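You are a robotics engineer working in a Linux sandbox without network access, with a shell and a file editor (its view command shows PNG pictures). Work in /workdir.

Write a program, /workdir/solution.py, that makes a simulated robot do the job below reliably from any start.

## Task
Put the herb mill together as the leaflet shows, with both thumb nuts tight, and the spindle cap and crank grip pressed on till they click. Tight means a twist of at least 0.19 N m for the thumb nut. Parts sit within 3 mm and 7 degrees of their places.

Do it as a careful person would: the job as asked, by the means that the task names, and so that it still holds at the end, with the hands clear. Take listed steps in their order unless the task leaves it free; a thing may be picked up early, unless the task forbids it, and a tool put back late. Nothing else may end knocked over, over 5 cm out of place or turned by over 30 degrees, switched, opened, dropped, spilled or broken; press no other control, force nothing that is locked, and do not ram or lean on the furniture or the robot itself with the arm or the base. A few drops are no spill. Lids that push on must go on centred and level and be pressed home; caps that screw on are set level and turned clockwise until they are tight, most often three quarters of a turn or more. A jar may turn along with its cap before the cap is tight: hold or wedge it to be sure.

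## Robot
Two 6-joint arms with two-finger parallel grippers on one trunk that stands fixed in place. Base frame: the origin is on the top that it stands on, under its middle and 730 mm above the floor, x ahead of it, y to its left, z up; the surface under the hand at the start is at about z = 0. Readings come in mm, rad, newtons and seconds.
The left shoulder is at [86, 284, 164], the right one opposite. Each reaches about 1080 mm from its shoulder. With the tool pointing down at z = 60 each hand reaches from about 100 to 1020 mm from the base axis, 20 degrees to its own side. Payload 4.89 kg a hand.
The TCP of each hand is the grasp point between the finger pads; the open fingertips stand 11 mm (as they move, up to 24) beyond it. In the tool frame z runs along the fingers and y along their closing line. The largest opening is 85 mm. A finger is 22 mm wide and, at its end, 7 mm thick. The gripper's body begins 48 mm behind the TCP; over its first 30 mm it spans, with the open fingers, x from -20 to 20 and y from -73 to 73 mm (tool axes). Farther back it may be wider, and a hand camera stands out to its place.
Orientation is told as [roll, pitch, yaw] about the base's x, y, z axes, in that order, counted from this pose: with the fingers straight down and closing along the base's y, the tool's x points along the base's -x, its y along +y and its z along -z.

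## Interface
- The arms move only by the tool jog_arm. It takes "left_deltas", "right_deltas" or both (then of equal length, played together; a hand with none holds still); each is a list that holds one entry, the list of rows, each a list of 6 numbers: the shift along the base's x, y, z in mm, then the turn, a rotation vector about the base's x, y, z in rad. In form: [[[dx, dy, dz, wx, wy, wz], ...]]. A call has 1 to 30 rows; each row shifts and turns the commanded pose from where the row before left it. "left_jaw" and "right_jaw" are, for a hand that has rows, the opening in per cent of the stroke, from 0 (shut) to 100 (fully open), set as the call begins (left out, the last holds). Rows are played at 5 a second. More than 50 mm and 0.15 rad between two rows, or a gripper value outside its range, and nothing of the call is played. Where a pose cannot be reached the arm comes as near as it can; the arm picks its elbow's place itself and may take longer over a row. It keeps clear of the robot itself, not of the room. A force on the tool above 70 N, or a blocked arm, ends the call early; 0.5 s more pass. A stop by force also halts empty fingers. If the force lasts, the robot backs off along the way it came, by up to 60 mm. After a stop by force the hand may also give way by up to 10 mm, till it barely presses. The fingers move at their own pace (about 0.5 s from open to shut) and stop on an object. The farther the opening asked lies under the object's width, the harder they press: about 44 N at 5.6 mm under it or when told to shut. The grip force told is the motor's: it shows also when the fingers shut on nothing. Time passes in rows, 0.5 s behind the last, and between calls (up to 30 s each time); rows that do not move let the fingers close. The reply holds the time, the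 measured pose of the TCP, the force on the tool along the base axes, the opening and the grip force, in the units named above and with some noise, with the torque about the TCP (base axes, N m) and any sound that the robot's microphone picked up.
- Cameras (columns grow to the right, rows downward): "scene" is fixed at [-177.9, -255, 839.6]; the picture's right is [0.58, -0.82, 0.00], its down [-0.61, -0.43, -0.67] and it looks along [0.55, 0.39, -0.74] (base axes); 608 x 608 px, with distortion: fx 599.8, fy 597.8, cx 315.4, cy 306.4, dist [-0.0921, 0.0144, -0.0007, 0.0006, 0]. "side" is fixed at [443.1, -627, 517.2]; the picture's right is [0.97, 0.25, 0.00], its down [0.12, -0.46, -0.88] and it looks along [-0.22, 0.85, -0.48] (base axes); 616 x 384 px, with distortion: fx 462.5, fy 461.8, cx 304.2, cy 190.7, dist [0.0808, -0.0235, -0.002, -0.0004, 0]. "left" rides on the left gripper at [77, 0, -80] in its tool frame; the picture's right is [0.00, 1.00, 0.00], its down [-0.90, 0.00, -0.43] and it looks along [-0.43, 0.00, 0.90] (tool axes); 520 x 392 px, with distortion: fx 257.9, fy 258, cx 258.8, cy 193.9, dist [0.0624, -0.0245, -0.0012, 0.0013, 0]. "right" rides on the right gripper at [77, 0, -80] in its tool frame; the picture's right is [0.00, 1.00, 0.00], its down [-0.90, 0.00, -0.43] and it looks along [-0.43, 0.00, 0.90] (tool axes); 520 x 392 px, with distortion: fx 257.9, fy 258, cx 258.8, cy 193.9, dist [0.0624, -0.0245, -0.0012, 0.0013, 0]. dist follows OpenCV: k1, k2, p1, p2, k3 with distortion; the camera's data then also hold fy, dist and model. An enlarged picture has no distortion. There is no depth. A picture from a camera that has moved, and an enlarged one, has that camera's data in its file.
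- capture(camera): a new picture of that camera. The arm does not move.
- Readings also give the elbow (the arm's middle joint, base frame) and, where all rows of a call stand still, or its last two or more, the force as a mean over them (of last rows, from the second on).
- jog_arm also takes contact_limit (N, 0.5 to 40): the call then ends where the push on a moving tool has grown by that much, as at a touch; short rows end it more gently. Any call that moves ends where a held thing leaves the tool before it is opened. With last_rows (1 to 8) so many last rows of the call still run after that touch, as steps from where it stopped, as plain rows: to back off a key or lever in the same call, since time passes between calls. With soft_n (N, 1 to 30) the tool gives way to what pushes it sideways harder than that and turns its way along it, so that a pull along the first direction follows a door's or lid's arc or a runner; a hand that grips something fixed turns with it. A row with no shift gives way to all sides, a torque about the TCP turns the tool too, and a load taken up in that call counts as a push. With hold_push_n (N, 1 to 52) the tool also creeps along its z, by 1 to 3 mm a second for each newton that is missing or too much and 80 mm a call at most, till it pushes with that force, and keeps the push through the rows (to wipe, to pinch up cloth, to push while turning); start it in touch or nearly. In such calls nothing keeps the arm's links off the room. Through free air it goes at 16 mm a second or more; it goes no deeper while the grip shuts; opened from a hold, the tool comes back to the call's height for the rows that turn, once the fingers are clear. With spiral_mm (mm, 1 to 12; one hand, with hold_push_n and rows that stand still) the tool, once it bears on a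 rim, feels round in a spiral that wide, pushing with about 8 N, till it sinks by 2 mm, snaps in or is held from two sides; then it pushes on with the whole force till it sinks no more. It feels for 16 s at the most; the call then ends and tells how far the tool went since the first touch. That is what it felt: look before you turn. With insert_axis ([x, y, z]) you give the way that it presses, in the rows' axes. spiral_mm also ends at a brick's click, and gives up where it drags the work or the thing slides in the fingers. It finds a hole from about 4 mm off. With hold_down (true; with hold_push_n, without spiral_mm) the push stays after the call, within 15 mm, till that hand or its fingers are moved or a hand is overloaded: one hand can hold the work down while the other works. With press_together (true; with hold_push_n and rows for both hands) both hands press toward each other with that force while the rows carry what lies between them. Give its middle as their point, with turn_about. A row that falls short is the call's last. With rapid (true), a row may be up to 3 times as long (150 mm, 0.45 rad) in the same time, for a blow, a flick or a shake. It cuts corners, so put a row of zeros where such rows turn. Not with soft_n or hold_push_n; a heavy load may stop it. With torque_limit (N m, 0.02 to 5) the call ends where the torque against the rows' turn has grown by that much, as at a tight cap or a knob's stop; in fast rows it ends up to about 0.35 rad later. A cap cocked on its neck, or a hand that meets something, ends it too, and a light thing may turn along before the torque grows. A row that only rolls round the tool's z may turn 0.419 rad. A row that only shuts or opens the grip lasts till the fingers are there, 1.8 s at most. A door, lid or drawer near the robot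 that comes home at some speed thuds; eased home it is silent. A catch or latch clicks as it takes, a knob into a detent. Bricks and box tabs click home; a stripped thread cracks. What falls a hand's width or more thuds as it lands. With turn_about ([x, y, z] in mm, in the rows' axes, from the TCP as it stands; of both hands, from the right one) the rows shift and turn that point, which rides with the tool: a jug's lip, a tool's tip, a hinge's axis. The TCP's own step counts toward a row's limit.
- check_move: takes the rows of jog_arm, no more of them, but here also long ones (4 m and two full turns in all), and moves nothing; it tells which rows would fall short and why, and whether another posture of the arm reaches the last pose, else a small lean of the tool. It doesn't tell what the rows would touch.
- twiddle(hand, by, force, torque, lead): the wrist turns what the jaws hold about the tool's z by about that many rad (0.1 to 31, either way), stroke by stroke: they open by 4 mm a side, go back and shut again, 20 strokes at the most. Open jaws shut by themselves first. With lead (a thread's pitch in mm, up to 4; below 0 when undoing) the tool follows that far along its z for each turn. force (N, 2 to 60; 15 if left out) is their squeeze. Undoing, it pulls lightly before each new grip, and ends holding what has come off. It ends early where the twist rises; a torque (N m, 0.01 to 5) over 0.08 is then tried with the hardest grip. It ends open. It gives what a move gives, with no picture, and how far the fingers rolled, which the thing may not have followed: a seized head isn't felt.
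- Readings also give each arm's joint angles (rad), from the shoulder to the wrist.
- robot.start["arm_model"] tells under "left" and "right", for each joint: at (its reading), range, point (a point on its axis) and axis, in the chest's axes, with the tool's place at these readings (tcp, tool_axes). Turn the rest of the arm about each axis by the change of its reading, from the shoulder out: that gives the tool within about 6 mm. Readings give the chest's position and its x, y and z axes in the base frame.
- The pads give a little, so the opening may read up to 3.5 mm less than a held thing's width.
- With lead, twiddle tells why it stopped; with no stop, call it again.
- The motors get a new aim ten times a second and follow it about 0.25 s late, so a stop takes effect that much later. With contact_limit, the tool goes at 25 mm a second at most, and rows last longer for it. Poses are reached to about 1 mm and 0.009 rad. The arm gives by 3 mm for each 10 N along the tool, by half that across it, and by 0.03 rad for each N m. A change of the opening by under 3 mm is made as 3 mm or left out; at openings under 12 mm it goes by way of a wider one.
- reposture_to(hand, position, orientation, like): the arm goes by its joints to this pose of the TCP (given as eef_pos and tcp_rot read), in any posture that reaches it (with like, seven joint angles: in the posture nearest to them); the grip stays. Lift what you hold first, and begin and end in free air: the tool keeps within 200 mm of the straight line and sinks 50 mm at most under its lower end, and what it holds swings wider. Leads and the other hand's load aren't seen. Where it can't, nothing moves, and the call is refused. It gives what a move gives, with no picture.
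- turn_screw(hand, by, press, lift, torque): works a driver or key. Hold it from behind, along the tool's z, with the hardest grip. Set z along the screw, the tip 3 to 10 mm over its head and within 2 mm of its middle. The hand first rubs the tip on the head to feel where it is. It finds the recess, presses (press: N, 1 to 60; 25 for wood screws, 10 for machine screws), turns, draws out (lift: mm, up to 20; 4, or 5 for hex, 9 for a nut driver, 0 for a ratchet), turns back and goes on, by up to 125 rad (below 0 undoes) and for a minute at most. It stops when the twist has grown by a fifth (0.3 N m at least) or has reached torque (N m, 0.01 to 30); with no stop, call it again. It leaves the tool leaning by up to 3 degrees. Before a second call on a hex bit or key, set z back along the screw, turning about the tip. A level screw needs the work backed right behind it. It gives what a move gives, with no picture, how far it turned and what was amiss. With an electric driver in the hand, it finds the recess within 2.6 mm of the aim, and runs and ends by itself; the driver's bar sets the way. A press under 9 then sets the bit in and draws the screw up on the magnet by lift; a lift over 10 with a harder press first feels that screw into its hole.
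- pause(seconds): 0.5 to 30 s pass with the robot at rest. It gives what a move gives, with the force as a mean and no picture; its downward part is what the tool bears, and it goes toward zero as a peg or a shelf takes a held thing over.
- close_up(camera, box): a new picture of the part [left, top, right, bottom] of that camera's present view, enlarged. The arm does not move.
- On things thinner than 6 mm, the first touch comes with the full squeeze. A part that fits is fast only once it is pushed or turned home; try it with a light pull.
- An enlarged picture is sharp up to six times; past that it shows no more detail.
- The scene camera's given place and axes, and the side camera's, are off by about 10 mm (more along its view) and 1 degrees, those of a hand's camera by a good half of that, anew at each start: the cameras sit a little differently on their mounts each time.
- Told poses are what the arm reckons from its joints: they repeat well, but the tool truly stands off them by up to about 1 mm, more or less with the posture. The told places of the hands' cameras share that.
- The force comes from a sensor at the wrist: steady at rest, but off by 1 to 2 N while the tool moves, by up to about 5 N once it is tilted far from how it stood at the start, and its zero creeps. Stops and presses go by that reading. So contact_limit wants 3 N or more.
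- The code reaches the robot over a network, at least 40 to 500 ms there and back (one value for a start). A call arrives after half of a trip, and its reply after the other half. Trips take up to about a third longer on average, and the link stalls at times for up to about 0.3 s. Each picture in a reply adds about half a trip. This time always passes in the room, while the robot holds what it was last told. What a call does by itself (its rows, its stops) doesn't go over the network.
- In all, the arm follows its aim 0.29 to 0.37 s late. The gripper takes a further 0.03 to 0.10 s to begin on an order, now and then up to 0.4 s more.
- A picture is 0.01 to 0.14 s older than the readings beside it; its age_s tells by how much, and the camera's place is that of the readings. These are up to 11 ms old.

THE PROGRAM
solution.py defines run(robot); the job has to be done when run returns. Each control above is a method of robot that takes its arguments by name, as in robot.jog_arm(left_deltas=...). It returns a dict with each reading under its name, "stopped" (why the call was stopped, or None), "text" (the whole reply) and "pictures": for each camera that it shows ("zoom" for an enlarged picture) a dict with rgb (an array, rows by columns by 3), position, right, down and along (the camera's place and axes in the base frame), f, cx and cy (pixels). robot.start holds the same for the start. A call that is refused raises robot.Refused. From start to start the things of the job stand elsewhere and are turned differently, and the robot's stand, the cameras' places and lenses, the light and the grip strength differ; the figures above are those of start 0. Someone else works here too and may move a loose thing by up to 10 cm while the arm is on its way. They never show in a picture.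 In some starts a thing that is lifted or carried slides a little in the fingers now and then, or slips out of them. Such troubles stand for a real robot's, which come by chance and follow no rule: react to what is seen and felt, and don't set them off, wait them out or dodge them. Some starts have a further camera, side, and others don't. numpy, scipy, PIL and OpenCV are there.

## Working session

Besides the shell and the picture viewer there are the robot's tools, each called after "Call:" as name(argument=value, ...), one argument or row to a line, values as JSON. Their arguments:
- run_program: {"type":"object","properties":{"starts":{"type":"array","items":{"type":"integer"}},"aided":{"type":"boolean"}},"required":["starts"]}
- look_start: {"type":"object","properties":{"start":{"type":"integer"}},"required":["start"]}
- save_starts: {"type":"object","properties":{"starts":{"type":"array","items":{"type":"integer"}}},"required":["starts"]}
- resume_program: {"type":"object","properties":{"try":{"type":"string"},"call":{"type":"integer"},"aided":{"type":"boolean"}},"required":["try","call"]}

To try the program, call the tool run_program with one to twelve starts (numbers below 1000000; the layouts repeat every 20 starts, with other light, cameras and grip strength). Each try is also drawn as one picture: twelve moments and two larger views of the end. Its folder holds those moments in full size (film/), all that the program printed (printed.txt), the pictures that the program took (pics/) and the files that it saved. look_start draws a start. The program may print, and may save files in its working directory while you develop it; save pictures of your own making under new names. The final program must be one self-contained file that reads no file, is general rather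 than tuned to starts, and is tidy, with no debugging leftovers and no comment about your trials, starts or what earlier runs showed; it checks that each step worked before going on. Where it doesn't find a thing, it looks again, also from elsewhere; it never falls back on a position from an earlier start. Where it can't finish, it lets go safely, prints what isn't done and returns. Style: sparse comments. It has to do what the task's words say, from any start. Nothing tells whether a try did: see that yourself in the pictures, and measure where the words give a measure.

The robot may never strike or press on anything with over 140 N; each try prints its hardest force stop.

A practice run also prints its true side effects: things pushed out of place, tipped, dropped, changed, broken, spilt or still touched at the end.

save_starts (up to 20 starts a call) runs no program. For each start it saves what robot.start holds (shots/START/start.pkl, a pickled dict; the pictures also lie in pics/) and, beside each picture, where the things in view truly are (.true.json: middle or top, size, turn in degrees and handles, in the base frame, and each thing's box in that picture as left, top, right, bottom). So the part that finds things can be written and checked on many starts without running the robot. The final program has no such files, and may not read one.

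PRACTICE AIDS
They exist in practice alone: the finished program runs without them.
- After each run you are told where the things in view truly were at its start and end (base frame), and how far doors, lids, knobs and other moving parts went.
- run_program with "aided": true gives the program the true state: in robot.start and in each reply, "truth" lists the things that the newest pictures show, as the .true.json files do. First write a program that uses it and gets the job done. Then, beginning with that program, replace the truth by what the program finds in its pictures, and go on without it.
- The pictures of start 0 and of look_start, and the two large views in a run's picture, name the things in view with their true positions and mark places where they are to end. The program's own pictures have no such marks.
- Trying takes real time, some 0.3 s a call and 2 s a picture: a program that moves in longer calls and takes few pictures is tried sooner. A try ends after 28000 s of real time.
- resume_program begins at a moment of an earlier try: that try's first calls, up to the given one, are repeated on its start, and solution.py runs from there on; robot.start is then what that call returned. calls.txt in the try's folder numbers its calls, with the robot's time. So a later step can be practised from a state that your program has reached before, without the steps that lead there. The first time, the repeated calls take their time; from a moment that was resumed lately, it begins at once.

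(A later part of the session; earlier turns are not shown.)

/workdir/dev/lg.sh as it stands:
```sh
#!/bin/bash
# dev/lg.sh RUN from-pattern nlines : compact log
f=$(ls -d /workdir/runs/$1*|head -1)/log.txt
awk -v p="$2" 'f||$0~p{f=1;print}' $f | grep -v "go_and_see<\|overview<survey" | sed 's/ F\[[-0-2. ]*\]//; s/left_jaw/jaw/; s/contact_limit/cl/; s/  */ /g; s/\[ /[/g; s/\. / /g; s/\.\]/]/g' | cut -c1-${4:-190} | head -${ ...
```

```bash
cd /workdir; cat src/f_survey.py src/g_bench.py
```

```text
# ---------------------------------------------------------------- finding things

SYMMETRY = {"housing": 360, "stand": 90, "spindle": 90, "drawer": 360, "hopper": 180, "crank": 360, "packet": 180,
            "cone": 30}


class Look(NamedTuple):
    rim: float      # height of the clearest rim
    period: int     # turn after which that rim repeats; 0 if it is round
    count: int
    sure: float     # match that leaves no doubt in a view of the whole table
    least: float    # match that a close view must reach


LOOKS = {"housing": Look(66, 180, 1, 0.55, 0.5), "hopper": Look(42, 180, 1, 0.55, 0.5),
         "ring": Look(30, 0, 1, 0.7, 0.55), "crank": Look(11.9, 0, 1, 0.74, 0.55),
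         "drawer": Look(31, 180, 1, 0.71, 0.55), "stand": Look(30, 90, 1, 0.69, 0.5),
         "packet": Look(20, 180, 3, 0.86, 0.86), "nut": Look(22, 0, 2, 0.74, 0.45), "cone": Look(20, 0, 1, 0.72, 0.5),
         "cap": Look(12, 0, 1, 0.76, 0.5), "spring": Look(10.5, 0, 1, 0.8, 0.45), "grip": Look(29, 0, 1, 0.65, 0.4)}


def overhead(view, height, low, high):
    """The picture as a map (1 mm a pixel) of the level plane at that height, and where the map is valid."""
    lens = np.array([[view.focal, 0, view.centre[0]], [0, view.focal, view.centre[1]], [0, 0, 1]])
    warp = lens @ (inv(view.pose) @ shift(*low, height))[:3, [0, 1, 3]]
    size, flags = tuple(np.subtract(high, low).astype(int)), cv2.INTER_LINEAR | cv2.WARP_INVERSE_MAP
    return (cv2.warpPerspective(view.image, warp, size, flags=flags, borderMode=cv2.BORDER_REPLICATE),
            cv2.warpPerspective(view.clear, warp, size, flags=flags) > 0.9)


def table_ends(view):
    """How far the wooden top is seen to reach, ahead and to the left."""
    image, valid = overhead(view, 0.0, (0, 0), (1000, 1000))
    warmth = np.clip(100 * np.log((image[..., 0] + 6) / (image[..., 2] + 6)) + 50, 0, 255).astype(np.uint8)
    level = cv2.threshold(warmth[valid], 0, 255, cv2.THRESH_OTSU)[0]
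    wood = cv2.morphologyEx((valid & (warmth > level)).astype(np.uint8), cv2.MORPH_OPEN, np.ones((17, 17)))
    _, labels, sizes, _ = cv2.connectedComponentsWithStats(wood)
    ys, xs = np.nonzero(labels == 1 + np.argmax(sizes[1:, cv2.CC_STAT_AREA]))
    return float(np.sort(xs)[-400]), float(np.sort(ys)[-1000])


def find_leaflet(views, far_wall):
    shape = leaflet_shape()
    fits = [locate(shape, views, flat(far_wall - 200, y), [70, 90, 0, 0, 0, 10], [70, 90, 8, 0, 1, 10])
            for y in (-80, 80, 240)]
    pose, quality = max(fits, key=lambda fit: fit[1])
    return flat(*pose[:2, 3], yaw_of(pose)), quality


def edge_map(views, height, low, high):
    """The views' edges laid on one level plane; only edges at that height coincide."""
    sums = np.zeros((*np.subtract(high, low).astype(int)[::-1], 3), np.float32)
    for view in views:
        image, valid = overhead(view, height, low, high)
        x, y, width, depth = cv2.boundingRect(valid.astype(np.uint8))
        part = np.s_[y:y + depth, x:x + width]
        if min(width, depth) > 3:
            sums[part] += np.dstack([edge_field(image[part], view.grain)[0], valid[part]]) * valid[part][..., None]
    return cv2.GaussianBlur(sums[..., :2] / np.maximum(sums[..., 2:], 1), (0, 0), 0.8)


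def sightings(kind, views, low, high):
    """Places and poses at which the rim of this kind of thing seems to show, the likeliest first."""
    height, period, shape = *LOOKS[kind][:2], SHAPES[kind]
    if not period:
        shape = turned([], [(radius, z) for radius, z, x in shape.rims if not x], 1.2)
    rim = np.abs(shape.points[:, 2] - height) < 0.25
    points, tangents = shape.points[rim], shape.tangents[rim]
    middle = np.round((points.min(0) + points.max(0)) / 2 * (1, 1, 0))
    cell = 2 if period else 1
    field = cv2.resize(edge_map(views, height, low, high), None, fx=1 / cell, fy=1 / cell, interpolation=cv2.INTER_AREA)
    half = int(norm((points - middle)[:, :2]).max() / cell) + 2
    yaws, scores = np.arange(0, period or 1, 4), []
    for yaw in yaws:
        at, along = np.rint(apply(turn(yaw), points - middle) / cell).astype(int) + half, apply(turn(yaw), tangents)
        kernel = np.zeros((2, 2 * half + 1, 2 * half + 1), np.float32)
        kernel[:, at[:, 1], at[:, 0]] = along[:, 1] ** 2 - along[:, 0] ** 2, -2 * along[:, 0] * along[:, 1]
        scores.append(sum(cv2.filter2D(field[..., k], -1, kernel[k], borderType=cv2.BORDER_CONSTANT) for k in (0, 1)))
    best = np.max(scores, 0)
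    rows, columns = np.nonzero((best > 0) & (best >= cv2.dilate(best, np.ones((15, 15)))))
    for index in np.argsort(-best[rows, columns])[:300]:
        row, column = rows[index], columns[index]
        place, yaw = np.add(low, (cell * column, cell * row)), yaws[np.argmax([s[row, column] for s in scores])]
        yield place, [flat(*place, yaw + more) @ shift(*-middle) for more in range(0, SYMMETRY.get(kind, 1), 180)]


def candidates(kind, views, low, high, is_free):
    """Fits (pose, quality) of the kind in free places of the table, the best first."""
    fits, spans = [], [6, 6, 0, 0, 0, 4] if LOOKS[kind].period else [3, 3, 0, 0, 0, min(SYMMETRY.get(kind, 0) / 2, 100)]
    for place, guesses in sightings(kind, views, low, high):
        near = [view for view in views if view.inside(view.pixels((*place, 10)), -120)]
        if near and is_free(place):
            fits.append(max((locate(SHAPES[kind], near, pose, spans) for pose in guesses), key=lambda fit: fit[1]))
        if len(fits) == LOOKS[kind].count + 3:
            break
    return sorted(fits, key=lambda fit: -fit[1])


# ---------------------------------------------------------------- finding, picking and moving parts

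ANY_YAW, ACROSS, ALONG = range(0, 360, 15), (90, 270), (0, 180)
PITCHES = (0, 8, -8, 15, -15, 25, -25, 35, -35, 45, -45, 55, -55)


class Grip(NamedTuple):
    point: tuple    # where the fingertips end, in the part's frame
    width: float
    yaws: tuple     # the hand's yaws in that frame
    lean: int = 55  # the largest pitch of the hand
    slide: int = 0  # how far the fingertips go beyond that point as the hand leans, to keep off a side wall


# The first grip of a kind is the one to fit it with; the others serve to bring it into the open.
GRIPS = {
    "housing": [Grip((0, 0, 61.5), 18, (0, 30, 150, 180, 210, 330), 25)],
    "drawer": [Grip((0, 13, 10), 55.4, ACROSS, 0), Grip((0, 40, 10), 55.4, ACROSS), Grip((0, 66, 10), 55.4, ACROSS),
               Grip((0, 77.3, 18), 3.5, ALONG, slide=11)],
    "spindle": [Grip((0, 0, 68), 8, ANY_YAW, 35)],
    "spring": [Grip((0, 0, 2), 14.8, ANY_YAW)],
    "cone": [Grip((0, 0, 2), 31.3, ANY_YAW)],
    "ring": [Grip((0, 0, 16), 50, ANY_YAW)],
    "hopper": [Grip((0, 0, 20), 60, ANY_YAW)],
    "nut": [Grip((0, 0, 4), 24.7, ANY_YAW)],
    "crank": [Grip((0, 0, 2), 21.5, ALONG), Grip((35, 0, 1), 13.6, ALONG), Grip((PIN_X, 0, 6.5), 6, ANY_YAW)],
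    "cap": [Grip((0, 0, 3), 20, ANY_YAW)],
    "grip": [Grip((0, 0, 10), 26, ANY_YAW)],
}


class Pick(NamedTuple):
    grip: Grip
    pose: np.ndarray
    hover: np.ndarray
    opening: float


def grip_pose(part_pose, grip, yaw, pitch=0.0):
    point = grip.point + 6 * EZ - grip.slide * np.sin(np.radians(pitch)) * turn(yaw)[:3, 0]
    pose = part_pose @ tool_pose(point, yaw, pitch) @ shift(z=6 - fingertip(grip.width))
    dip = apply(part_pose, grip.point)[2] - 0.5 - lowest(placed(pose, hand_balls(grip.width)))
    return raised(pose, max(dip - (grip.point[2] > 8) * 5, 0) if pitch else 0)


def level(pose):
    return flat(*pose[:2, 3], yaw_of(pose), pose[2, 3])


class Bench:
    """The table with its loose parts, and the left hand that works there; the right one stands aside."""

    def __init__(self, robot):
        self.robot, self.room, self.reserved, self.vacated = robot, Room(), [], None
        self.hand, self.idle = Hand(robot, "left", self.room), Hand(robot, "right", self.room)
        self.hand.other, self.idle.other = self.idle, self.hand
        self.things = [Thing(kind, np.eye(4), False) for kind in LOOKS for _ in range(LOOKS[kind].count)]
        self.things.append(Thing("spindle", np.eye(4), False))
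        self.room.things = self.things
        self.housing, self.stand, self.spindle, self.crank = (
            self.all(kind)[0] for kind in ("housing", "stand", "spindle", "crank"))

    def all(self, kind):
        return [thing for thing in self.things if thing.kind == kind]

    def measure_room(self):
        room, hands = self.room, (self.hand, self.idle)
        for _ in range(3):
            clear = min(hand.calibrate() for hand in hands) > 0.6
            views = [hand.view((0, 0, *PICTURE)) for hand in hands]
            room.far_wall, room.left_wall = table_ends(views[0])
            room.leaflet, quality = find_leaflet(views, room.far_wall)
            if clear and quality > 0.35:
                return self.idle.travel([tool_pose(self.idle.arm.shoulder + (x, -60, 90), 0) for x in (330, 400)])
            for hand in hands:
                hand.move(shift(-30, 0, 30) @ hand.aim, still=2)
        raise Failed("the cameras do not show the room clearly")

    def overview(self, x, y, height):
        hand = self.hand
        hand.travel([hand.camera_at((x + dx, y + dy, height), yaw, pitch) for dx, dy in ((0, 0), (40, -40), (-60, 0))
                     for pitch in (25, 0) for yaw in (-90, -45, 90, 45, 0, -135, 135)], STROKE)
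        hand.play([hand.aim] * 2)
        return hand.panorama()

    def survey(self):
        """Looks over the table from high above."""
        ys = np.linspace(self.room.left_wall - 210, -170, 4)
        self.identify_all([view for y in ys for view in self.overview(330, y, 390)])

    def sweep(self, yaw):
        """Goes over the table piece by piece."""
        views, offsets = [], np.array(list(product(range(-120, 121, 40), repeat=2)))
        for middle in product((110, 330, 550), np.linspace(-150, self.room.left_wall - 140, 4)):
            points = np.array([(*place, 0) for place in offsets + middle if self.is_free(place)])
            if len(points) > 2:
                with suppress(NoWay):
                    self.hand.go_and_see(points, 280, yaw=yaw)
                    views += self.hand.panorama()
        self.identify_all(views)

    def identify_all(self, views):
        corners = (-20, -330), (self.room.far_wall, self.room.left_wall)
        for closely, thing in product((False, True), self.things):
            if not thing.known and thing.kind in LOOKS and not (closely and thing.kind == "packet"):
                self.identify(thing, views, *corners, closely)

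    def is_free(self, place):
        probe = string((*place, 6), (*place, 18), 4, 2)
        bases = min(norm(place - hand.arm.shoulder[:2]) for hand in (self.hand, self.idle))
        fitted = [thing for thing in self.things if thing.fitted]
        return min(self.room.fixed_gaps(probe[None])[0], self.room.thing_gaps(probe, fitted), bases - 95) > 0

    def identify(self, thing, views, low, high, closely=True):
        """Takes the best sighting of the thing if it is beyond doubt, or else looks closely at the likely ones."""
        look, best = LOOKS[thing.kind], (0.0, thing.pose)
        for pose, quality in candidates(thing.kind, views, low, high, self.is_free)[:4]:
            thing.pose = pose
            if quality > look.sure and not best[0]:
                best = 1.0, thing.pose
            elif closely and quality > 0.3 and best[0] < 0.7:
                with suppress(NoWay):
                    best = max(best, (self.inspect(thing, wary=True), thing.pose), key=lambda fit: fit[0])
        thing.known, thing.pose = best[0] > look.least, best[1]
        if thing.known:
            for view in views:
                view.blockers.append((thing.pose, thing.shape))
            if thing is self.stand and not self.spindle.fitted:
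                self.spindle.pose, self.spindle.known = raised(thing.pose, SPINDLE_IN_STAND), True

    def inspect(self, thing, yaw=None, wary=False):
        """Looks at the thing from close above and corrects its pose; returns the match."""
        points = around(thing.shape, thing.pose, 8)
        thing.known = True
        self.hand.go_and_see(points, 110 + np.ptp(points[:, :2], axis=0).max() / 2, yaw=yaw)
        view = self.hand.look(points, skip=(thing,))
        swing = 15 if thing.kind == "cone" else 6 * (thing.kind in SYMMETRY)
        thing.pose, quality = locate(thing.shape, [view], thing.pose, [6, 6, 0, 0, 0, swing])
        if wary and not LOOKS[thing.kind].period:
            for kind in {"nut", "cap", "cone"} - {thing.kind}:
                if locate(SHAPES[kind], [view], thing.pose, [3, 3, 0, 0, 0, SYMMETRY.get(kind, 0) / 2])[1] > quality:
                    return 0.0
        return quality

    def see(self, thing, yaw=None):
        thing.known = thing.known and self.inspect(thing, yaw) > LOOKS[thing.kind].least
        return thing.known

    def find(self, thing, yaw=None):
        """Measures where the thing stands; if it has gone, searches first nearby and then everywhere."""
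        if thing is self.spindle:
            if not thing.known or thing.pose[2, 3] < 20:
                self.find(self.stand, yaw)
                thing.pose, thing.known = raised(self.stand.pose, SPINDLE_IN_STAND), True
            return
        if self.see(thing, yaw):
            return
        last = thing.pose[:2, 3].round()
        with suppress(NoWay):
            self.identify(thing, self.overview(*last, 300), last - 190, last + 190)
        for heading in (90, -90):
            if self.see(thing, yaw):
                return
            self.sweep(heading)
        if not self.see(thing, yaw):
            raise Failed(f"the {thing.kind} is nowhere to be seen")

    def picks(self, part, grips, pitches, accept=None):
        """The ways to take the part that have room, the easiest first."""
        hand, found = self.hand, []
        for grip, pitch, spare in product(grips, pitches, (16, 9)):
            if abs(pitch) > grip.lean:
                continue
            opening = min(grip.width + (8 if part is self.housing else spare), STROKE)
            poses = np.array([grip_pose(part.pose, grip, yaw, pitch) for yaw in grip.yaws])
            above = 12 + (0 if part is self.housing else part.shape.height - grip.point[2])
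            slack = np.min([hand.slack(raised(poses, height), opening, skip=(part,), margin=3)
                            for height in (0, above, max(above, 45))], 0)
            for pose, room in zip(poses, slack):
                effort = abs(pitch) / 2.5 + abs(wrap(yaw_of(pose @ FLIP) - hand.yaw)) / 40 + 3 * grips.index(grip)
                if room > 0:
                    found.append((effort - min(room, 15) - spare / 2, Pick(grip, pose, raised(pose, above), opening)))
        picks = (pick for _, pick in sorted(found, key=lambda entry: entry[0]))
        return filter(accept, picks) if accept else picks

    def take(self, part, picks):
        """Grips the part in the first of these ways that the arm can get to."""
        hand = self.hand
        for pick in islice(picks, 25):
            path = hand.way_to(pick.hover, pick.opening, [pick.pose])
            if path:
                break
        else:
            raise NoWay(f"there is no way to grip the {part.kind}")
        hand.follow(path, pick.opening)
        view = hand.look(around(part.shape, part.pose, 5), skip=(part,))
        if locate(part.shape, [view], part.pose, [3, 3, 0, 0, 0, 2 * (part.kind in SYMMETRY)])[1] < 0.25:
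            part.known = False
            raise Failed(f"the {part.kind} is no longer where it was")
        if hand.move(pick.pose, 6.0, contact_limit=7) and norm((hand.pose - pick.pose)[:3, 3]) > 2:
            raise Failed(f"the fingers met something on their way to the {part.kind}")
        hand.settle(pick.pose)
        hand.set_opening(0)
        if not max(pick.grip.width - 4, 1) < hand.opening < pick.grip.width + 2.5:
            hand.set_opening(pick.opening)
            raise Failed(f"the fingers did not close on the {part.kind}")
        hand.grasp = inv(hand.pose) @ part.pose
        hand.grasp[1, 3] -= apply(hand.grasp, pick.grip.point)[1]
        hand.load, hand.grip, self.vacated = part, pick.grip, level(part.pose)

    def lift(self, part, picks):
        self.take(part, picks)
        self.hand.rise(40)
        self.check_hold()

    def check_hold(self):
        """Measures how the load sits in the fingers; one that hangs askew is set down to be taken afresh."""
        hand, part = self.hand, self.hand.load
        view = hand.look(around(part.shape, part.pose, 7), skip=(part,))
        guess = part.pose
        axes = flat(*apply(guess, hand.grip.point)[:2], yaw_of(hand.pose @ FLIP), apply(guess, hand.grip.point)[2] + 6)
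        play, swing = 1.5 * (part.kind not in ("spindle", "spring")), 1.5 * (part.kind in SYMMETRY)
        sag = 14 * (part.kind in ("drawer", "crank"))
        pose, quality = locate(part.shape, [view], guess, [play, 0, 0, 0, 0, swing],
                               [play, play / 2, 0.4, 0, 0, swing], axes)
        slid, better = locate(part.shape, [view], raised(guess, -10), [sag / 14, 0, 13, 0, sag, 0],
                              [play / 3, play / 3, 13, 0, sag, swing], axes)
        if better > quality + 0.1:
            pose, quality = slid, better
        hand.grasp, part.pose = inv(hand.pose) @ pose, pose
        if part is not self.spindle and (quality < 0.25 or tilt_of(part.pose) > (7 if part is self.crank else 2.5)):
            self.set_down()
            raise Failed(f"the {part.kind} has shifted in the fingers")

    def spots(self, part, grasp, opening):
        """Free places of the table, out of the way of the work, where the hand can let go of the part; best first."""
        room = self.room
        spots = np.array([flat(x, y, yaw) for x in range(170, 550, 30) for y in range(-160, 430, 30)
                          for yaw in range(0, 360, 45)])
        with room.supposing(room.things + self.reserved):
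            balls = placed(spots, part.shape.balls[::3])
            clear = np.minimum(room.thing_gaps(balls, (part,)), room.fixed_gaps(balls))
        effort = 0.04 * (norm(spots[:, :2, 3] - (340, 110)) + norm(spots[:, :2, 3] - part.pose[:2, 3]))
        effort += [abs(wrap(yaw_of(spot) - yaw_of(part.pose))) / 40 for spot in spots]
        order = np.argsort(effort - np.minimum(clear, 55))
        order = order[clear[order] > 15]
        for first in range(0, len(order), 100):
            batch = spots[order[first:first + 100]]
            slack = [self.hand.slack(raised(batch, height) @ inv(grasp), opening + 12, (part, grasp), margin=7)
                     for height in (0, 70)]
            yield from batch[np.min(slack, 0) > 3]

    def set_down(self, accept=lambda spot: True):
        """Stands the load on a free spot, or else where it came from."""
        hand, part = self.hand, self.hand.load
        spots = [] if part is self.spindle else list(self.spots(part, hand.grasp, hand.opening))
        spots = [*islice(filter(accept, spots), 10), *spots[:56:2], self.vacated]
        spot = spots[hand.travel([raised(spot, 32) @ inv(hand.grasp) for spot in spots])]
        hand.move(raised(spot, -3) @ inv(hand.grasp), 3.0, contact_limit=4)
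        hand.let_go()
        part.pose = flat(*part.pose[:2, 3], yaw_of(part.pose), spot[2, 3])
        hand.rise(30)
```

```bash
cd /workdir; sed -n 1,270p src/h_job.py
```

```text
# ---------------------------------------------------------------- the assembly

SPINDLE_FOOT = 48.0
SPINDLE_TOP = SPINDLE_FOOT + SPINDLE_LENGTH
CRANK_Z, CRANK_PLAY = SPINDLE_FOOT + SPINDLE_SHOULDER, 4.0
NUT_HOLD, NUT_CLEAR, NUT_PITCH, NUT_TURNS = 127.5, 31.0, 1.0, 9
NUT_SNUG, NUT_AMPLE = 0.13, 0.29
PINCH_Z, PINCH_RUN, PINCH_WIDE, PINCH_NARROW, PINCH_HOME = 152.0, 36.0, 50.0, 43.0, 36.8


class Seat(NamedTuple):
    place: tuple    # in the housing's frame
    top: float      # height of what the part goes over or into
    guided: float   # height of the part's foot from which on the spindle is inside it; 0 if it never is
    free: float     # how far above its place the part may stop and still count as put on


SEATS = {
    "drawer": Seat((0, FRONT_Y, FLOOR_Z), 0, 0, 0),
    "spindle": Seat((0, 0, SPINDLE_FOOT), BUSH_TOP, 0, 4),
    "spring": Seat((0, 0, BUSH_TOP), SPINDLE_TOP, 130, 2),
    "cone": Seat((0, 0, 78), SPINDLE_TOP, 130, 2),
    "ring": Seat((0, 0, 60), SPINDLE_TOP, 0, 2),
    "hopper": Seat((0, 0, 90.1), SPINDLE_TOP, 114, 2),
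    "nut": Seat((STUD_X, 0, 93.8), STUD_TOP, 0, 8.4),
    "crank": Seat((0, 0, CRANK_Z), SPINDLE_TOP, 147, 2),
    "grip": Seat((PIN_X, 0, CRANK_Z + 2), CRANK_Z + PIN_TOP, 0, 5),
    "cap": Seat((0, 0, CRANK_Z + 12), SPINDLE_TOP, 0, 6),
}
DRAWER_WAY, KNOB = [(-95, 22), (-87, 2), (-41, 2)], 26.0
# Places of the TCP in the housing's frame, yaws to try there, and how many of them must be free.
WORK = [(0, 0, 220, ANY_YAW[::2], 8), (0, 0, 110, ANY_YAW[::2], 8), (-STUD_X, 0, 175, ANY_YAW[::2], 6),
        (STUD_X, 0, 175, ANY_YAW[::2], 6), (PIN_X, 0, 210, ANY_YAW[::2], 6), (0, -120, 100, ACROSS, 1),
        (0, -130, 44, ACROSS, 1)]


class Assembly(Bench):
    def place_of(self, part, housing=None):
        """Where the part belongs, going by the things that it sits on."""
        housing = self.housing.pose if housing is None else housing
        x, y, z = SEATS[part.kind].place
        if part.kind == "nut" and self.all("nut").index(part):
            x = -x
        place = housing @ shift(x, y, z)
        if part.kind == "grip" and self.crank.fitted:
            place[:2, 3] = apply(self.crank.pose, (PIN_X, 0, PIN_TOP))[:2]
        elif part.kind in ("crank", "cap") and self.spindle.fitted:
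            place[:2, 3] = apply(self.spindle.pose, (0, 0, SPINDLE_LENGTH))[:2]
        return level(place)

    def seatings(self, part, grasp, opening, housing=None):
        """The ways in that have room, the easiest first; each is a list of tool poses."""
        hand, seat, place = self.hand, SEATS[part.kind], self.place_of(part, housing)
        ground, entry, twist = place[2, 3] - seat.place[2], place, 0.0
        if seat.guided and self.spindle.fitted:
            twist = wrap(yaw_of(inv(place) @ self.spindle.pose), 90) * (part is self.crank)
            entry = flat(*apply(self.spindle.pose, (0, 0, SPINDLE_LENGTH))[:2], yaw_of(place) + twist, place[2, 3])
        if part.kind == "drawer":
            stages = [place @ shift(0, y, z) for y, z in DRAWER_WAY]
        else:
            stages = [(entry, seat.top + 6)]
            if seat.guided:
                stages += [(entry, seat.guided), (place @ turn(-np.sign(twist) * CRANK_PLAY), seat.guided - 6)]
            stages = [raised(pose, height - seat.place[2]) for pose, height in stages] + [place]
        ways = np.array([np.array(stages) @ turn(yaw) @ inv(grasp)
                         for yaw in range(0, 360, SYMMETRY.get(part.kind, 15))])
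        if seat.top == SPINDLE_TOP:
            ways[..., 2, 3] = np.maximum(ways[..., 2, 3], ground + SPINDLE_TOP + 1.5 - PALM)
        slack = np.minimum(hand.slack(ways[:, 0], opening, (part, grasp), margin=2),
                           hand.slack(ways[:, -1], opening + 12, skip=(part, self.spindle), margin=0))
        effort = [abs(wrap(yaw_of(way[0] @ FLIP) - hand.yaw)) / 30 for way in ways] - np.minimum(slack, 12)
        return [ways[index] for index in np.argsort(effort) if slack[index] > 0]

    def fitting_picks(self, part):
        """The ways to take the part from which it can go straight into its place."""
        return self.picks(part, GRIPS[part.kind][:1], PITCHES if part is self.spindle else (0,),
                          lambda pick: self.seatings(part, inv(pick.pose) @ part.pose, pick.grip.width))

    def is_handy(self, part, pose):
        """Whether the part, standing at the pose, is out of the way and can be taken beside the growing mill."""
        trial, others = Thing(part.kind, pose), [thing for thing in self.room.things if thing is not part]
        mill = self.reserved[0]
        with self.room.supposing(self.reserved[:-1] if part.kind == "drawer" else self.reserved):
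            if self.room.thing_gaps(placed(pose, part.shape.balls)) < 5:
                return False
        with self.room.supposing(others + [mill] * (part.kind != "drawer")):
            picks = list(islice(self.picks(trial, GRIPS[part.kind][:1], (0,)), 4))
        if part.kind in ("drawer", "crank"):
            with self.room.supposing(self.all("stand") + [self.spindle] * (part.kind == "drawer")):
                picks = [pick for pick in picks
                         if self.seatings(part, inv(pick.pose) @ pose, pick.grip.width, mill.pose)]
        return bool(picks)

    def bring_out(self, part):
        def leads_out(pick):
            return next(self.spots(part, inv(pick.pose) @ part.pose, pick.grip.width), None) is not None

        self.lift(part, self.picks(part, GRIPS[part.kind], PITCHES, leads_out))
        self.set_down(lambda spot: self.is_handy(part, spot))

    def fetch(self, part):
        first = next(self.fitting_picks(part), None) if part.known else None
        self.find(part, first and yaw_of(first.pose @ FLIP))
        try:
            self.lift(part, self.fitting_picks(part))
        except NoWay:
            if part is self.spindle:
                raise
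            self.bring_out(part)
            self.find(part)
            self.lift(part, self.fitting_picks(part))

    def standing(self):
        """The things that cannot be moved out of the way."""
        return [thing for thing in self.things if thing.kind in ("stand", "spindle", "packet")]

    def is_open(self, thing, spare):
        balls = placed(thing.pose, thing.shape.balls[::5])
        with self.room.supposing(self.standing()):
            return min(self.room.fixed_gaps(balls), self.room.thing_gaps(balls)) > spare

    def is_workable(self, site, spare=0.0):
        """Whether the hand would get at every place of the mill, with room to spare, if the housing stood there."""
        hand, room, fixed = self.hand, self.room, self.standing()
        if not self.is_open(Thing("mill", site), 3 + spare):
            return False
        with room.supposing(fixed):
            for x, y, z, yaws, needed in WORK:
                poses = [site @ tool_pose((x, y, z), yaw) for yaw in yaws]
                if np.sum(hand.slack(poses, 50, margin=2) > spare) < needed:
                    return False
        with room.supposing(fixed + [Thing("housing", site)]):
            drawer, grip = Thing("drawer", np.eye(4)), GRIPS["drawer"][0]
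            return (any(self.seatings(drawer, inv(grip_pose(np.eye(4), grip, yaw)), grip.width, site)
                        for yaw in grip.yaws)
                    and next(self.picks(self.spindle, GRIPS["spindle"], PITCHES), None) is not None)

    def track(self, site):
        """The housing at places along the way from where it stands to the site."""
        way = (site - level(self.housing.pose))[:3, 3]
        return [Thing("housing", shift(*-way * share) @ site) for share in np.linspace(0, 1, int(norm(way) / 25) + 2)]

    def choose_site(self):
        """Where the housing stands, if that will do, or else the nearest good place for it."""
        here, best = level(self.housing.pose), None
        if self.is_workable(here):
            return here
        for move in sorted(product(range(-300, 301, 12), repeat=2), key=norm):
            site = shift(*move) @ here
            if best is not None and norm((site - here)[:2, 3]) > norm((best - here)[:2, 3]) + 100:
                break
            if self.is_workable(site, 6.0) and all(self.is_open(thing, 3.0) for thing in self.track(site)[:-1]):
                best = site if best is None else best
                with self.room.supposing(self.standing()):
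                    if len(self.pinches(site @ shift(PIN_X))) > 3:
                        return site
        if best is None:
            raise Failed("there is no room to work round the housing")
        return best

    def clear_site(self):
        """Moves aside the parts that are in the way or hard to get at, and shifts the housing if it must."""
        if self.hand.load:
            self.set_down()
        if not self.stand.known:
            self.find(self.stand)
        self.find(self.housing)
        self.measure_mill()
        site = self.choose_site()
        stays = np.allclose(site, level(self.housing.pose))
        self.reserved = [Thing("mill", site), *([] if stays else self.track(site)), Thing("way", site)]
        for part in self.room.things:
            if part.kind in SEATS and part is not self.spindle:
                if not part.known:
                    self.find(part)
                for _ in range(2):
                    if not self.hand.load and not self.is_handy(part, part.pose):
                        self.find(part)
                        with suppress(NoWay):
                            self.bring_out(part)
        if self.hand.load or stays:
            return not self.hand.load
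        for thing in self.track(site):
            if self.room.thing_gaps(placed(thing.pose, thing.shape.balls[::5]), (self.housing,)) < 0:
                raise Failed("a part stands in the housing's way")
        self.slide_housing(site)
        return self.is_workable(level(self.housing.pose)) and self.clear_site()

    def slide_housing(self, site):
        hand, housing = self.hand, self.housing
        self.find(housing)
        self.take(housing, self.picks(housing, GRIPS["housing"], PITCHES, lambda pick: hand.slack(
            [site @ inv(housing.pose) @ pick.pose], pick.opening, skip=(housing,), margin=3)[0] > 0))
        hand.move(site @ inv(hand.grasp), 3.0, still=2, contact_limit=25)
        hand.let_go(8)
        housing.pose = flat(*housing.pose[:2, 3], yaw_of(housing.pose))
        hand.rise(50)
        self.find(housing)

    def measure_mill(self):
        """Measures the housing and the spindle's top from straight above."""
        hand, housing, spindle = self.hand, self.housing, self.spindle
        for _ in range(2):
            points = apply(housing.pose, np.r_[CORNERS * (72, 42, 0) + (0, 0, 66), [(0, 0, SPINDLE_TOP)]])
            hand.go_and_see(points, 120)
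            view = hand.look(around(housing.shape, housing.pose, 3), skip=(housing,))
            pose, quality = locate(housing.shape, [view], housing.pose, [5, 5, 0, 0, 0, 3])
            before = housing.pose
            if quality > LOOKS["housing"].least:
                housing.pose = pose
            else:
                housing.known = False
                self.find(housing)
            for part in self.room.things:
                if part.fitted:
                    part.pose = housing.pose @ inv(before) @ part.pose
            if quality > LOOKS["housing"].least:
                break
        if spindle.fitted and not self.crank.fitted:
            guess = housing.pose @ shift(z=SPINDLE_FOOT) @ turn(wrap(yaw_of(inv(housing.pose) @ spindle.pose), 90))
            view = hand.look(apply(guess, CORNERS * 9 + (0, 0, SPINDLE_LENGTH)), skip=(spindle,))
            pose, quality = locate(spindle.shape, [view], guess, [0, 0, 0, 2.5, 2.5, 45], [0.2, 0.2, 0.3, 3, 3, 45])
            if quality < 0.45:
                raise Failed("the spindle's top is not where it should be")
            spindle.pose = pose

    def is_seated(self, part):
        """Looks for the part at its place, from aside and from above, and measures the mill anew."""
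        hand, drawer = self.hand, part.kind == "drawer"
        place = self.place_of(part)
        part.pose, part.known, part.fitted = place, True, False
        points = around(part.shape, place, 8)
        points = points[apply(inv(place), points)[:, 1] < 10] if drawer else points[points[:, 2] > 60]
        hand.go_and_see(points, 140, 0.45, yaw_of(place) + 90 if drawer else None, 4.0 if drawer else 1.0)
        views = [hand.look(points, skip=(part,))]
        self.measure_mill()
        views.append(hand.look(points, skip=(part,)))
        place, swing = self.place_of(part), {"spindle": 45, "crank": 20, "cone": 15, "hopper": 2}.get(part.kind, 0)
        spans = [1.5, 3, 0, 0, 0, 1] if drawer else [2, 2, 2.5, 0, 5 * (part is self.crank), swing]
        pose, quality = locate(part.shape, views, place, spans, np.add(spans, (0, 0, 0.3, 0.7, 0.7, 0)))
        spans = [2, 25, 0, 0, 0, 2] if drawer else [2.5, 2.5, 30, 0, 0, swing]
        other, better = locate(part.shape, views, place @ (shift(y=-24) if drawer else shift(z=29)), spans,
                               np.add(spans, (0, 0, 0.3, 3, 3, 0)))
        if better > quality + 0.1:
            pose, quality = other, better
        part.pose, part.known = pose, quality > 0.3
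        off = inv(place) @ pose
        off[2, 3] = max(off[2, 3], off[2, 3] / 2)
        play = 2.0 * (part.kind in ("crank", "grip"))
        part.fitted = bool(part.known and norm(off[:3, 3]) < 2.8 + play and tilt_of(off) < 4.5 + play)
        return part.fitted

    def is_on_mill(self, part):
        off = (inv(self.place_of(part)) @ part.pose)[:3, 3]
        if part is self.hand.load or not part.known:
            return False
        return abs(off[0]) < 4 and (-50 < off[1] < 4 if part.kind == "drawer" else abs(off[1]) < 4 and off[2] > -4)

    def check_mill(self):
        """Makes sure, from where the hand is, that the housing still stands where it was measured."""
        hand, housing = self.hand, self.housing
        view = hand.look(around(housing.shape, housing.pose, 3), skip=(housing,))
        if len(view.edges(housing.shape, housing.pose)[0]) > 60:
            pose, quality = locate(housing.shape, [view], housing.pose, [4, 4, 0, 0, 0, 2])
            if quality < 0.5 or norm((pose - housing.pose)[:2, 3]) > 2.5:
                hand.rise(20)
                self.measure_mill()
                raise Failed("the mill has been moved")

    def approach(self, part):
```

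```bash
cd /workdir; sed -n 270,510p src/h_job.py; cat dev/log.py dev/mk.sh dev/f.sh dev/l2.sh
```

```text
    def approach(self, part):
        """Carries the part to where its way in begins, and returns that way."""
        hand = self.hand
        if hand.load is not part:
            self.fetch(part)
        starts = [way[0] for way in self.seatings(part, hand.grasp, hand.opening)]
        start = starts[hand.travel(starts)]
        self.check_hold()
        self.check_mill()
        ways = self.seatings(part, hand.grasp, hand.opening)
        if not ways:
            raise NoWay(f"there is no room to put the {part.kind} on")
        return min(ways, key=lambda way: np.abs(way[0] - start).sum())

    def lower(self, part, way):
        """Lowers the part along its way, feeling round for the hole wherever it catches."""
        hand, low_enough = self.hand, way[-1][2, 3] + SEATS[part.kind].free
        hand.settle(way[0])
        for _ in range(4):
            path = [hand.aim]
            for stage in [*way[1:-1], raised(way[-1], -1)]:
                if stage[2, 3] < path[-1][2, 3]:
                    path += list(hand.line(path[-1], stage, 3.0))
            hand.play(path[1:], contact_limit=4)
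            caught = hand.pose[2, 3]
            if caught < low_enough:
                return
            self.check_mill()
            hand.play([hand.aim] * 2, hold_push_n=6, spiral_mm=3, insert_axis=[0, 0, -1])
            if hand.pose[2, 3] < low_enough:
                return
            if hand.pose[2, 3] > caught - 1.5:
                break
            way = shift(*(hand.pose - way[np.argmin(np.abs(way[:, 2, 3] - caught))])[:2, 3]) @ way
        hand.rise(10)
        self.check_hold()
        self.measure_mill()
        raise Failed(f"the {part.kind} did not go on")

    def slip_on(self, part):
        if not part.fitted:
            self.lower(part, self.approach(part))
            self.hand.let_go()
            self.hand.rise(30)

    def slide_in(self, drawer):
        hand = self.hand
        if not self.is_on_mill(drawer):
            _, start, end = self.approach(drawer)
            hand.settle(start)
            if hand.move(end, 4.0, contact_limit=5) and norm((hand.pose - end)[:3, 3]) > 8:
                hand.move(start, 8.0)
                hand.rise(30)
                self.set_down()
                self.measure_mill()
                raise Failed("the drawer did not go into its opening")
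            hand.move(raised(hand.aim, -4), 1.5, contact_limit=3)
            hand.let_go(10)
            hand.rise(45)
        place = self.place_of(drawer)
        out = (inv(place) @ drawer.pose)[1, 3]
        starts = [place @ tool_pose((0, out - KNOB - 18, 34), yaw) for yaw in ACROSS]
        start = starts[hand.travel([raised(pose, 30) for pose in starts], 0)]
        if hand.move(start, 6.0, contact_limit=5):
            raise Failed("the fingers did not get behind the drawer's knob")
        hand.move(shift(*place[:3, 1] * (10 - out)) @ start, 4.0, contact_limit=5)
        hand.move(shift(*place[:3, 1] * -10) @ hand.aim)
        drawer.pose = place
        hand.rise(50)

    def screw_on(self, nut):
        hand, stud = self.hand, self.place_of(nut)
        if self.is_on_mill(nut):
            hovers = [tool_pose((*stud[:2, 3], NUT_HOLD + 30), yaw) for yaw in ANY_YAW]
            if hand.move(raised(hovers[hand.travel(hovers, NUT_CLEAR)], -30), 5.0, contact_limit=5):
                raise Failed("the fingers did not get round the nut")
        else:
            self.lower(nut, self.approach(nut))
        hand.load, nut.pose = None, stud
        mill = [thing for thing in self.things if thing.fitted] + [self.housing, nut]
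        back, ahead = (hand.free_roll(way, NUT_CLEAR, mill) for way in (1, -1))
        start, stroke = tool_pose(hand.aim[:3, 3], hand.yaw + back), max(back + ahead, 10)
        for _ in range(NUT_TURNS * 360 // stroke):
            self.regrip(start)
            if hand.move(raised(start, -NUT_PITCH * stroke / 360) @ turn(stroke), torque_limit=0.11):
                self.regrip(start)
                twist = self.tighten(min(stroke, 130))
                if twist > NUT_SNUG:
                    break
        else:
            twist = 0.0
        hand.set_opening(NUT_CLEAR)
        hand.rise(40)
        if twist < NUT_SNUG:
            raise Failed("the nut did not come tight")
        print(f"The nut took a twist of {twist:.2f} N m.")

    def regrip(self, pose):
        """Rolls back with the fingers open just so far that they clear both the nut and the hopper."""
        hand = self.hand
        hand.set_opening(NUT_CLEAR)
        hand.move(pose, still=1)
        hand.set_opening(0)
        if abs(hand.opening - GRIPS["nut"][0].width) > 3:
            hand.set_opening(NUT_CLEAR)
            raise Failed("the fingers did not close on the nut")

    def tighten(self, degrees):
        """Turns in small steps until the twist is ample or the pads have slid over the knurl; returns its peak."""
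        hand, twists = self.hand, []
        for _ in range(degrees // 4):
            hand.play([hand.aim @ turn(4)] * 4)
            twists.append(hand.reply[hand.side + "_moment"][2])
            if twists[-1] > NUT_AMPLE or len(twists) > 10 and max(twists) < NUT_SNUG:
                break
        return max(twists)

    def press_on(self, part):
        hand, hand.snapped = self.hand, False
        if not self.is_on_mill(part):
            self.lower(part, self.approach(part))
        elif part.fast:
            return
        else:
            self.take(part, self.picks(part, GRIPS[part.kind], (0,)))
        for force in (12, 18, 24, 30):
            if not hand.snapped:
                hand.play([hand.aim] * 5, hold_push_n=force)
        part.fast = hand.snapped
        hand.let_go()
        hand.rise(30)
        if not part.fast:
            raise Failed(f"the {part.kind} did not click")

    def pinches(self, pin):
        """Poses of a hand on its side that have one fingertip under the crank's end and one over its grip."""
        hand, close = self.hand, (self.crank, *self.all("grip"), *self.all("nut"))
        lean, heading, way = np.array(list(product((90, 84), range(-110, 111, 10), (-1, 1)))).T
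        poses = np.array([flat(*pin[:2, 3], yaw_of(pin) + yaw, PINCH_Z) @ turn(roll, EX)
                          for yaw, roll in zip(heading + 90 * way, way * lean)])
        poses = poses @ FLIP @ shift(z=7 - fingertip(PINCH_NARROW))
        room = np.minimum(hand.slack(poses, PINCH_WIDE, skip=close, margin=3),
                          hand.slack(shift(*PINCH_RUN * pin[:3, 0]) @ poses, PINCH_WIDE, margin=5))
        order = np.argsort(abs(heading) / 60 - lean - np.minimum(room, 8))
        return poses[order[room[order] > 0]]

    def pinch(self, grip):
        """Slides in along the crank, narrowing in time to pass over the nut, and shuts; tells if the grip clicked."""
        hand, pin = self.hand, flat(*grip.pose[:2, 3], yaw_of(self.crank.pose))
        pinches, out = self.pinches(pin), pin[:3, 0]
        pinch = pinches[hand.travel(shift(*PINCH_RUN * out) @ pinches, PINCH_WIDE)]
        outside, inside = hand.aim, raised(pinch, 2.5)
        hand.settle(outside)
        hand.snapped = False
        aslant = np.arccos(np.clip(-out @ pinch[:3, 2], -1, 1))
        if not hand.move(shift(*(10 + 4 * aslant) * out) @ pinch, 5.0, contact_limit=5):
            hand.play([raised(hand.aim, 2.5)] * 2, PINCH_NARROW)
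            hand.move(inside, 3.0, contact_limit=8)
            outside = raised(outside, 2.5)
        if norm((hand.pose - inside)[:3, 3]) < 4:
            hand.play([hand.aim] * 6, 0)
            grip.fast = hand.snapped or PINCH_HOME - 4 < hand.opening < PINCH_HOME
            hand.set_opening(PINCH_NARROW + 2)
        hand.move(outside, 6.0, still=1)
        return grip.fast

    def pinch_on(self, grip):
        """The crank gives way under a push from above, so the fingers press grip and crank together if they can."""
        if not self.is_on_mill(grip):
            self.slip_on(grip)
            if not self.is_seated(grip) and not self.is_on_mill(grip):
                raise Failed("the grip did not stay on its pin")
        with suppress(NoWay):
            if grip.fast or self.pinch(grip):
                return
        if self.is_seated(grip) or self.is_on_mill(grip):
            self.press_on(grip)

    def attempt(self, action, times=6):
        """Repeats the action until it reports success, getting the hand clear after each mishap."""
        for index in range(times):
            try:
                if action():
                    return
                trouble = "it did not check out"
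            except (Failed, self.robot.Refused) as mishap:
                trouble = mishap
                self.back_off(afresh=index % 2)
            print("Trying again:", trouble)
        raise Failed(trouble)

    def back_off(self, afresh):
        try:
            self.hand.rise()
            if afresh and self.hand.load not in (None, self.spindle):
                self.set_down()
        except (Failed, self.robot.Refused):
            self.hand.lose_aim()

    def fit(self, part, put_on):
        def once():
            if not part.known and (part is self.spindle or norm((part.pose - self.place_of(part))[:2, 3]) < 15):
                self.is_seated(part)
            put_on(part)
            return self.is_seated(part)

        self.attempt(once)

    def steps(self):
        yield "looking over the table", lambda: (self.measure_room(), self.survey())
        yield "making room", lambda: self.attempt(self.clear_site, 8)
        ways = {"drawer": self.slide_in, "nut": self.screw_on, "grip": self.pinch_on, "cap": self.press_on}
        for kind in SEATS:
            for part in self.all(kind):
                yield f"fitting the {kind}", partial(self.fit, part, ways.get(kind, self.slip_on))

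    def stand_clear(self):
        hand = self.hand
        try:
            if hand.load:
                self.set_down()
            hand.rise()
            hand.travel([shift(0, y, z) @ hand.aim for y in (0, -100, 100) for z in (120, 60)])
        except (Failed, self.robot.Refused) as mishap:
            print("The hand could not be drawn back any further:", mishap)


def run(robot):
    assembly = Assembly(robot)
    steps = list(assembly.steps())
    for index, (name, action) in enumerate(steps):
        try:
            action()
        except Exception as trouble:
            print(f"Stopped while {name}: {trouble}. Not done:", ", ".join(name for name, _ in steps[index:]))
            break
    else:
        print("The herb mill is together.")
    assembly.stand_clear()


# ---- dev logging
import pickle, time, sys, traceback
np.set_printoptions(suppress=True, precision=1, linewidth=220)
KINDS = {'leaflet': 'leaflet', 'mill housing': 'housing', 'catch drawer': 'drawer', 'spindle stand': 'stand', 'spindle': 'spindle', 'burr spring': 'spring', 'cone burr': 'cone', 'ring burr': 'ring', 'hopper': 'hopper', 'thumb nut': 'nut', 'crank': 'crank', 'spindle cap': 'cap', 'crank grip': 'grip'}
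KNOWN = ('clock', 'left_', 'right_', 'chest', 'left joints', 'right joints', 'hardest press', 'stops so far')
LOG = open('log.txt', 'w'); SHOTS = []; NAMES = {id(v): k for k, v in SHAPES.items()}
def log(*a): print(*a, file=LOG, flush=True)
def six(p): return np.r_[p[:3, 3], np.degrees(rotvec(p))]
def callers(n=2, k=3):
    out = []; f = sys._getframe(n)
    while f and len(out) < k:
        if f.f_code.co_name not in ('play', 'move', '<lambda>', '<genexpr>', '<listcomp>', 'wrapped', 'once', 'attempt', 'zoom', 'view'): out.append(f.f_code.co_name)
        f = f.f_back
    return '<'.join(out)
class Proxy:
    def __init__(s, robot):
        s._r = robot; s.n = 0; s.start = robot.start; s.Refused = robot.Refused; s.seen = {}; s.t = 0
    def __getattr__(s, name):
        f = getattr(s._r, name)
        def call(**k):
            s.n += 1
            try: r = f(**k)
            except s.Refused as e: log(f'#{s.n} REFUSED {name} {e} {callers()}'); raise
            x = ' | '.join(x for x in r['text'].split('\n') if x.strip() and not x.startswith(KNOWN)).replace('the force on the tool changed by as much as was asked; the commanded pose now lies on the row\'s line, as far along as the tool got', 'TOUCH')
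            if name in ('jog_arm', 'twiddle'):
                h = 'right' if 'right_deltas' in k else 'left'; s.t = r['clock']
                o = {a: b for a, b in k.items() if 'deltas' not in a and a not in ('hand', 'insert_axis')}
                log(f"#{s.n} t{r['clock']:.0f} {callers()} {h[0]} {np.array(r[h + '_eef_pos'])} {np.degrees(r[h + '_tcp_rot']).round()} w{r[h + '_gripper_width']} g{r[h + '_grip_force']:.0f} F{np.array(r[h + '_ft_force']).round()} {'M%.2f' % r[h + '_moment'][2] if 'tighten' in callers() else ''} {' '.join(f'{a}={b:.3g}' for a, b in o.items())} {x[:330]}")
            elif name == 'check_move' and 'fall short' in x: log(f'#{s.n} CHECK {callers()} {x[:200]}')
            for o in r.get('truth') or ():
                if o['name'] in KINDS and o['name'] != 'thumb nut' or o['name'] == 'thumb nut':
                    now = (tuple(o['centre']), o.get('yaw'), o.get('tilt'))
                    old = s.seen.setdefault(o['name'], [])
                    if not any(norm(np.subtract(now[0], p[0])) < 1.9 and abs(wrap((now[1] or 0) - (p[1] or 0))) < 3 and abs((now[2] or 0) - (p[2] or 0)) < 3 for p in old):
                        old.append(now); log(f"      TRUTH {KINDS[o['name']]} {o['centre']} yaw {o.get('yaw')} tilt {o.get('tilt')} z {o.get('foot_top_z')}")
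            return r
        return call
_locate = locate
def locate(shape, views, guess, spans, sigmas=None, axes=None):
    pose, q = _locate(shape, views, guess, spans, sigmas, axes)
    who = callers(2, 2)
    if not who.startswith(('candidates', 'find_leaflet', 'calibrate')):
        kind = NAMES.get(id(shape), '?'); d = six(inv(guess) @ pose)
        log(f"   fit{len(SHOTS)} {who} {kind} q{q:.2f} d{d} at {pose[:3, 3]} yaw {yaw_of(pose):.1f}")
        SHOTS.append(dict(tag=f'{who} {kind} q{q:.2f}', kind=kind, pose=pose, guess=guess, spans=spans, sigmas=sigmas, axes=axes, views=[pack(v) for v in views]))
    return pose, q
def pack(v):
    if not hasattr(v, 'packed'): v.packed = dict(jpg=cv2.imencode('.jpg', v.rgb, [1, 97])[1], f=v.focal, cx=v.centre[0], cy=v.centre[1], pose=v.pose, blockers=[(p, NAMES.get(id(s)) or s.blocks[0][1]) for p, s in v.blockers])
    return v.packed
_candidates = candidates
def candidates(kind, views, low, high, is_free):
    fits = _candidates(kind, views, low, high, is_free)
    log(f'   candidates {kind}', ' '.join(f'{q:.2f}@{p[0, 3]:.0f},{p[1, 3]:.0f}' for p, q in fits[:4]))
    SHOTS.append(dict(tag='candidates ' + kind, kind=kind, pose=fits[0][0] if fits else np.eye(4), low=low, high=high, views=[pack(v) for v in views]))
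    return fits
def traced(cls, *names):
    for name in names:
        def make(f, name):
            def wrapped(self, *a, **k):
                log(f"== {name} {getattr(a[0], 'kind', '') if a else ''}")
                try: r = f(self, *a, **k)
                except Failed as e: log(f'!! {name}: {e}'); raise
                except Exception: log(traceback.format_exc()); raise
                if name == 'survey': log('   room', six(self.room.leaflet), self.room.far_wall, self.room.left_wall)
                if name in ('is_seated', 'choose_site'): log('   ->', r if name == 'is_seated' else six(inv(self.housing.pose) @ r))
                return r
            return wrapped
        setattr(cls, name, make(getattr(cls, name), name))
traced(Assembly, 'survey', 'sweep', 'pinch', 'clear_site', 'choose_site', 'bring_out', 'slide_housing', 'set_down', 'slip_on', 'slide_in', 'screw_on', 'press_on', 'pinch_on', 'is_seated', 'stand_clear')
_run = run
def run(robot):
    t = time.time(); robot = Proxy(robot)
    try: _run(robot)
    except Exception: log(traceback.format_exc()); raise
    finally:
        pickle.dump(SHOTS, open('fits.pkl', 'wb')); log('real', round(time.time() - t), 'cpu', round(time.process_time()))
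#!/bin/bash
cd /workdir; cat src/*.py "$@" > solution.py; python3 -m py_compile solution.py
#!/bin/bash
# dev/f.sh RUN from to
sed -n "$2,$3p" /workdir/runs/$1/log.txt | grep -v "settle<\|follow<travel<overview\|go_and_see<" | sed 's/ F\[[-0-2. ]*\]//; s/left_jaw/jaw/; s/contact_limit/cl/; s/  */ /g; s/\[ /[/g; s/\. / /g; s/\.\]/]/g; s/stopped in row [0-9]* (left hand)://' | cut -c1-${4:-160}
#!/bin/bash
/workdir/dev/lg.sh "$1" "$2" 3000 ${4:-170} | grep -v "settle<\|follow<travel<overview\|follow<travel<go_and" | head -${3:-80}
```

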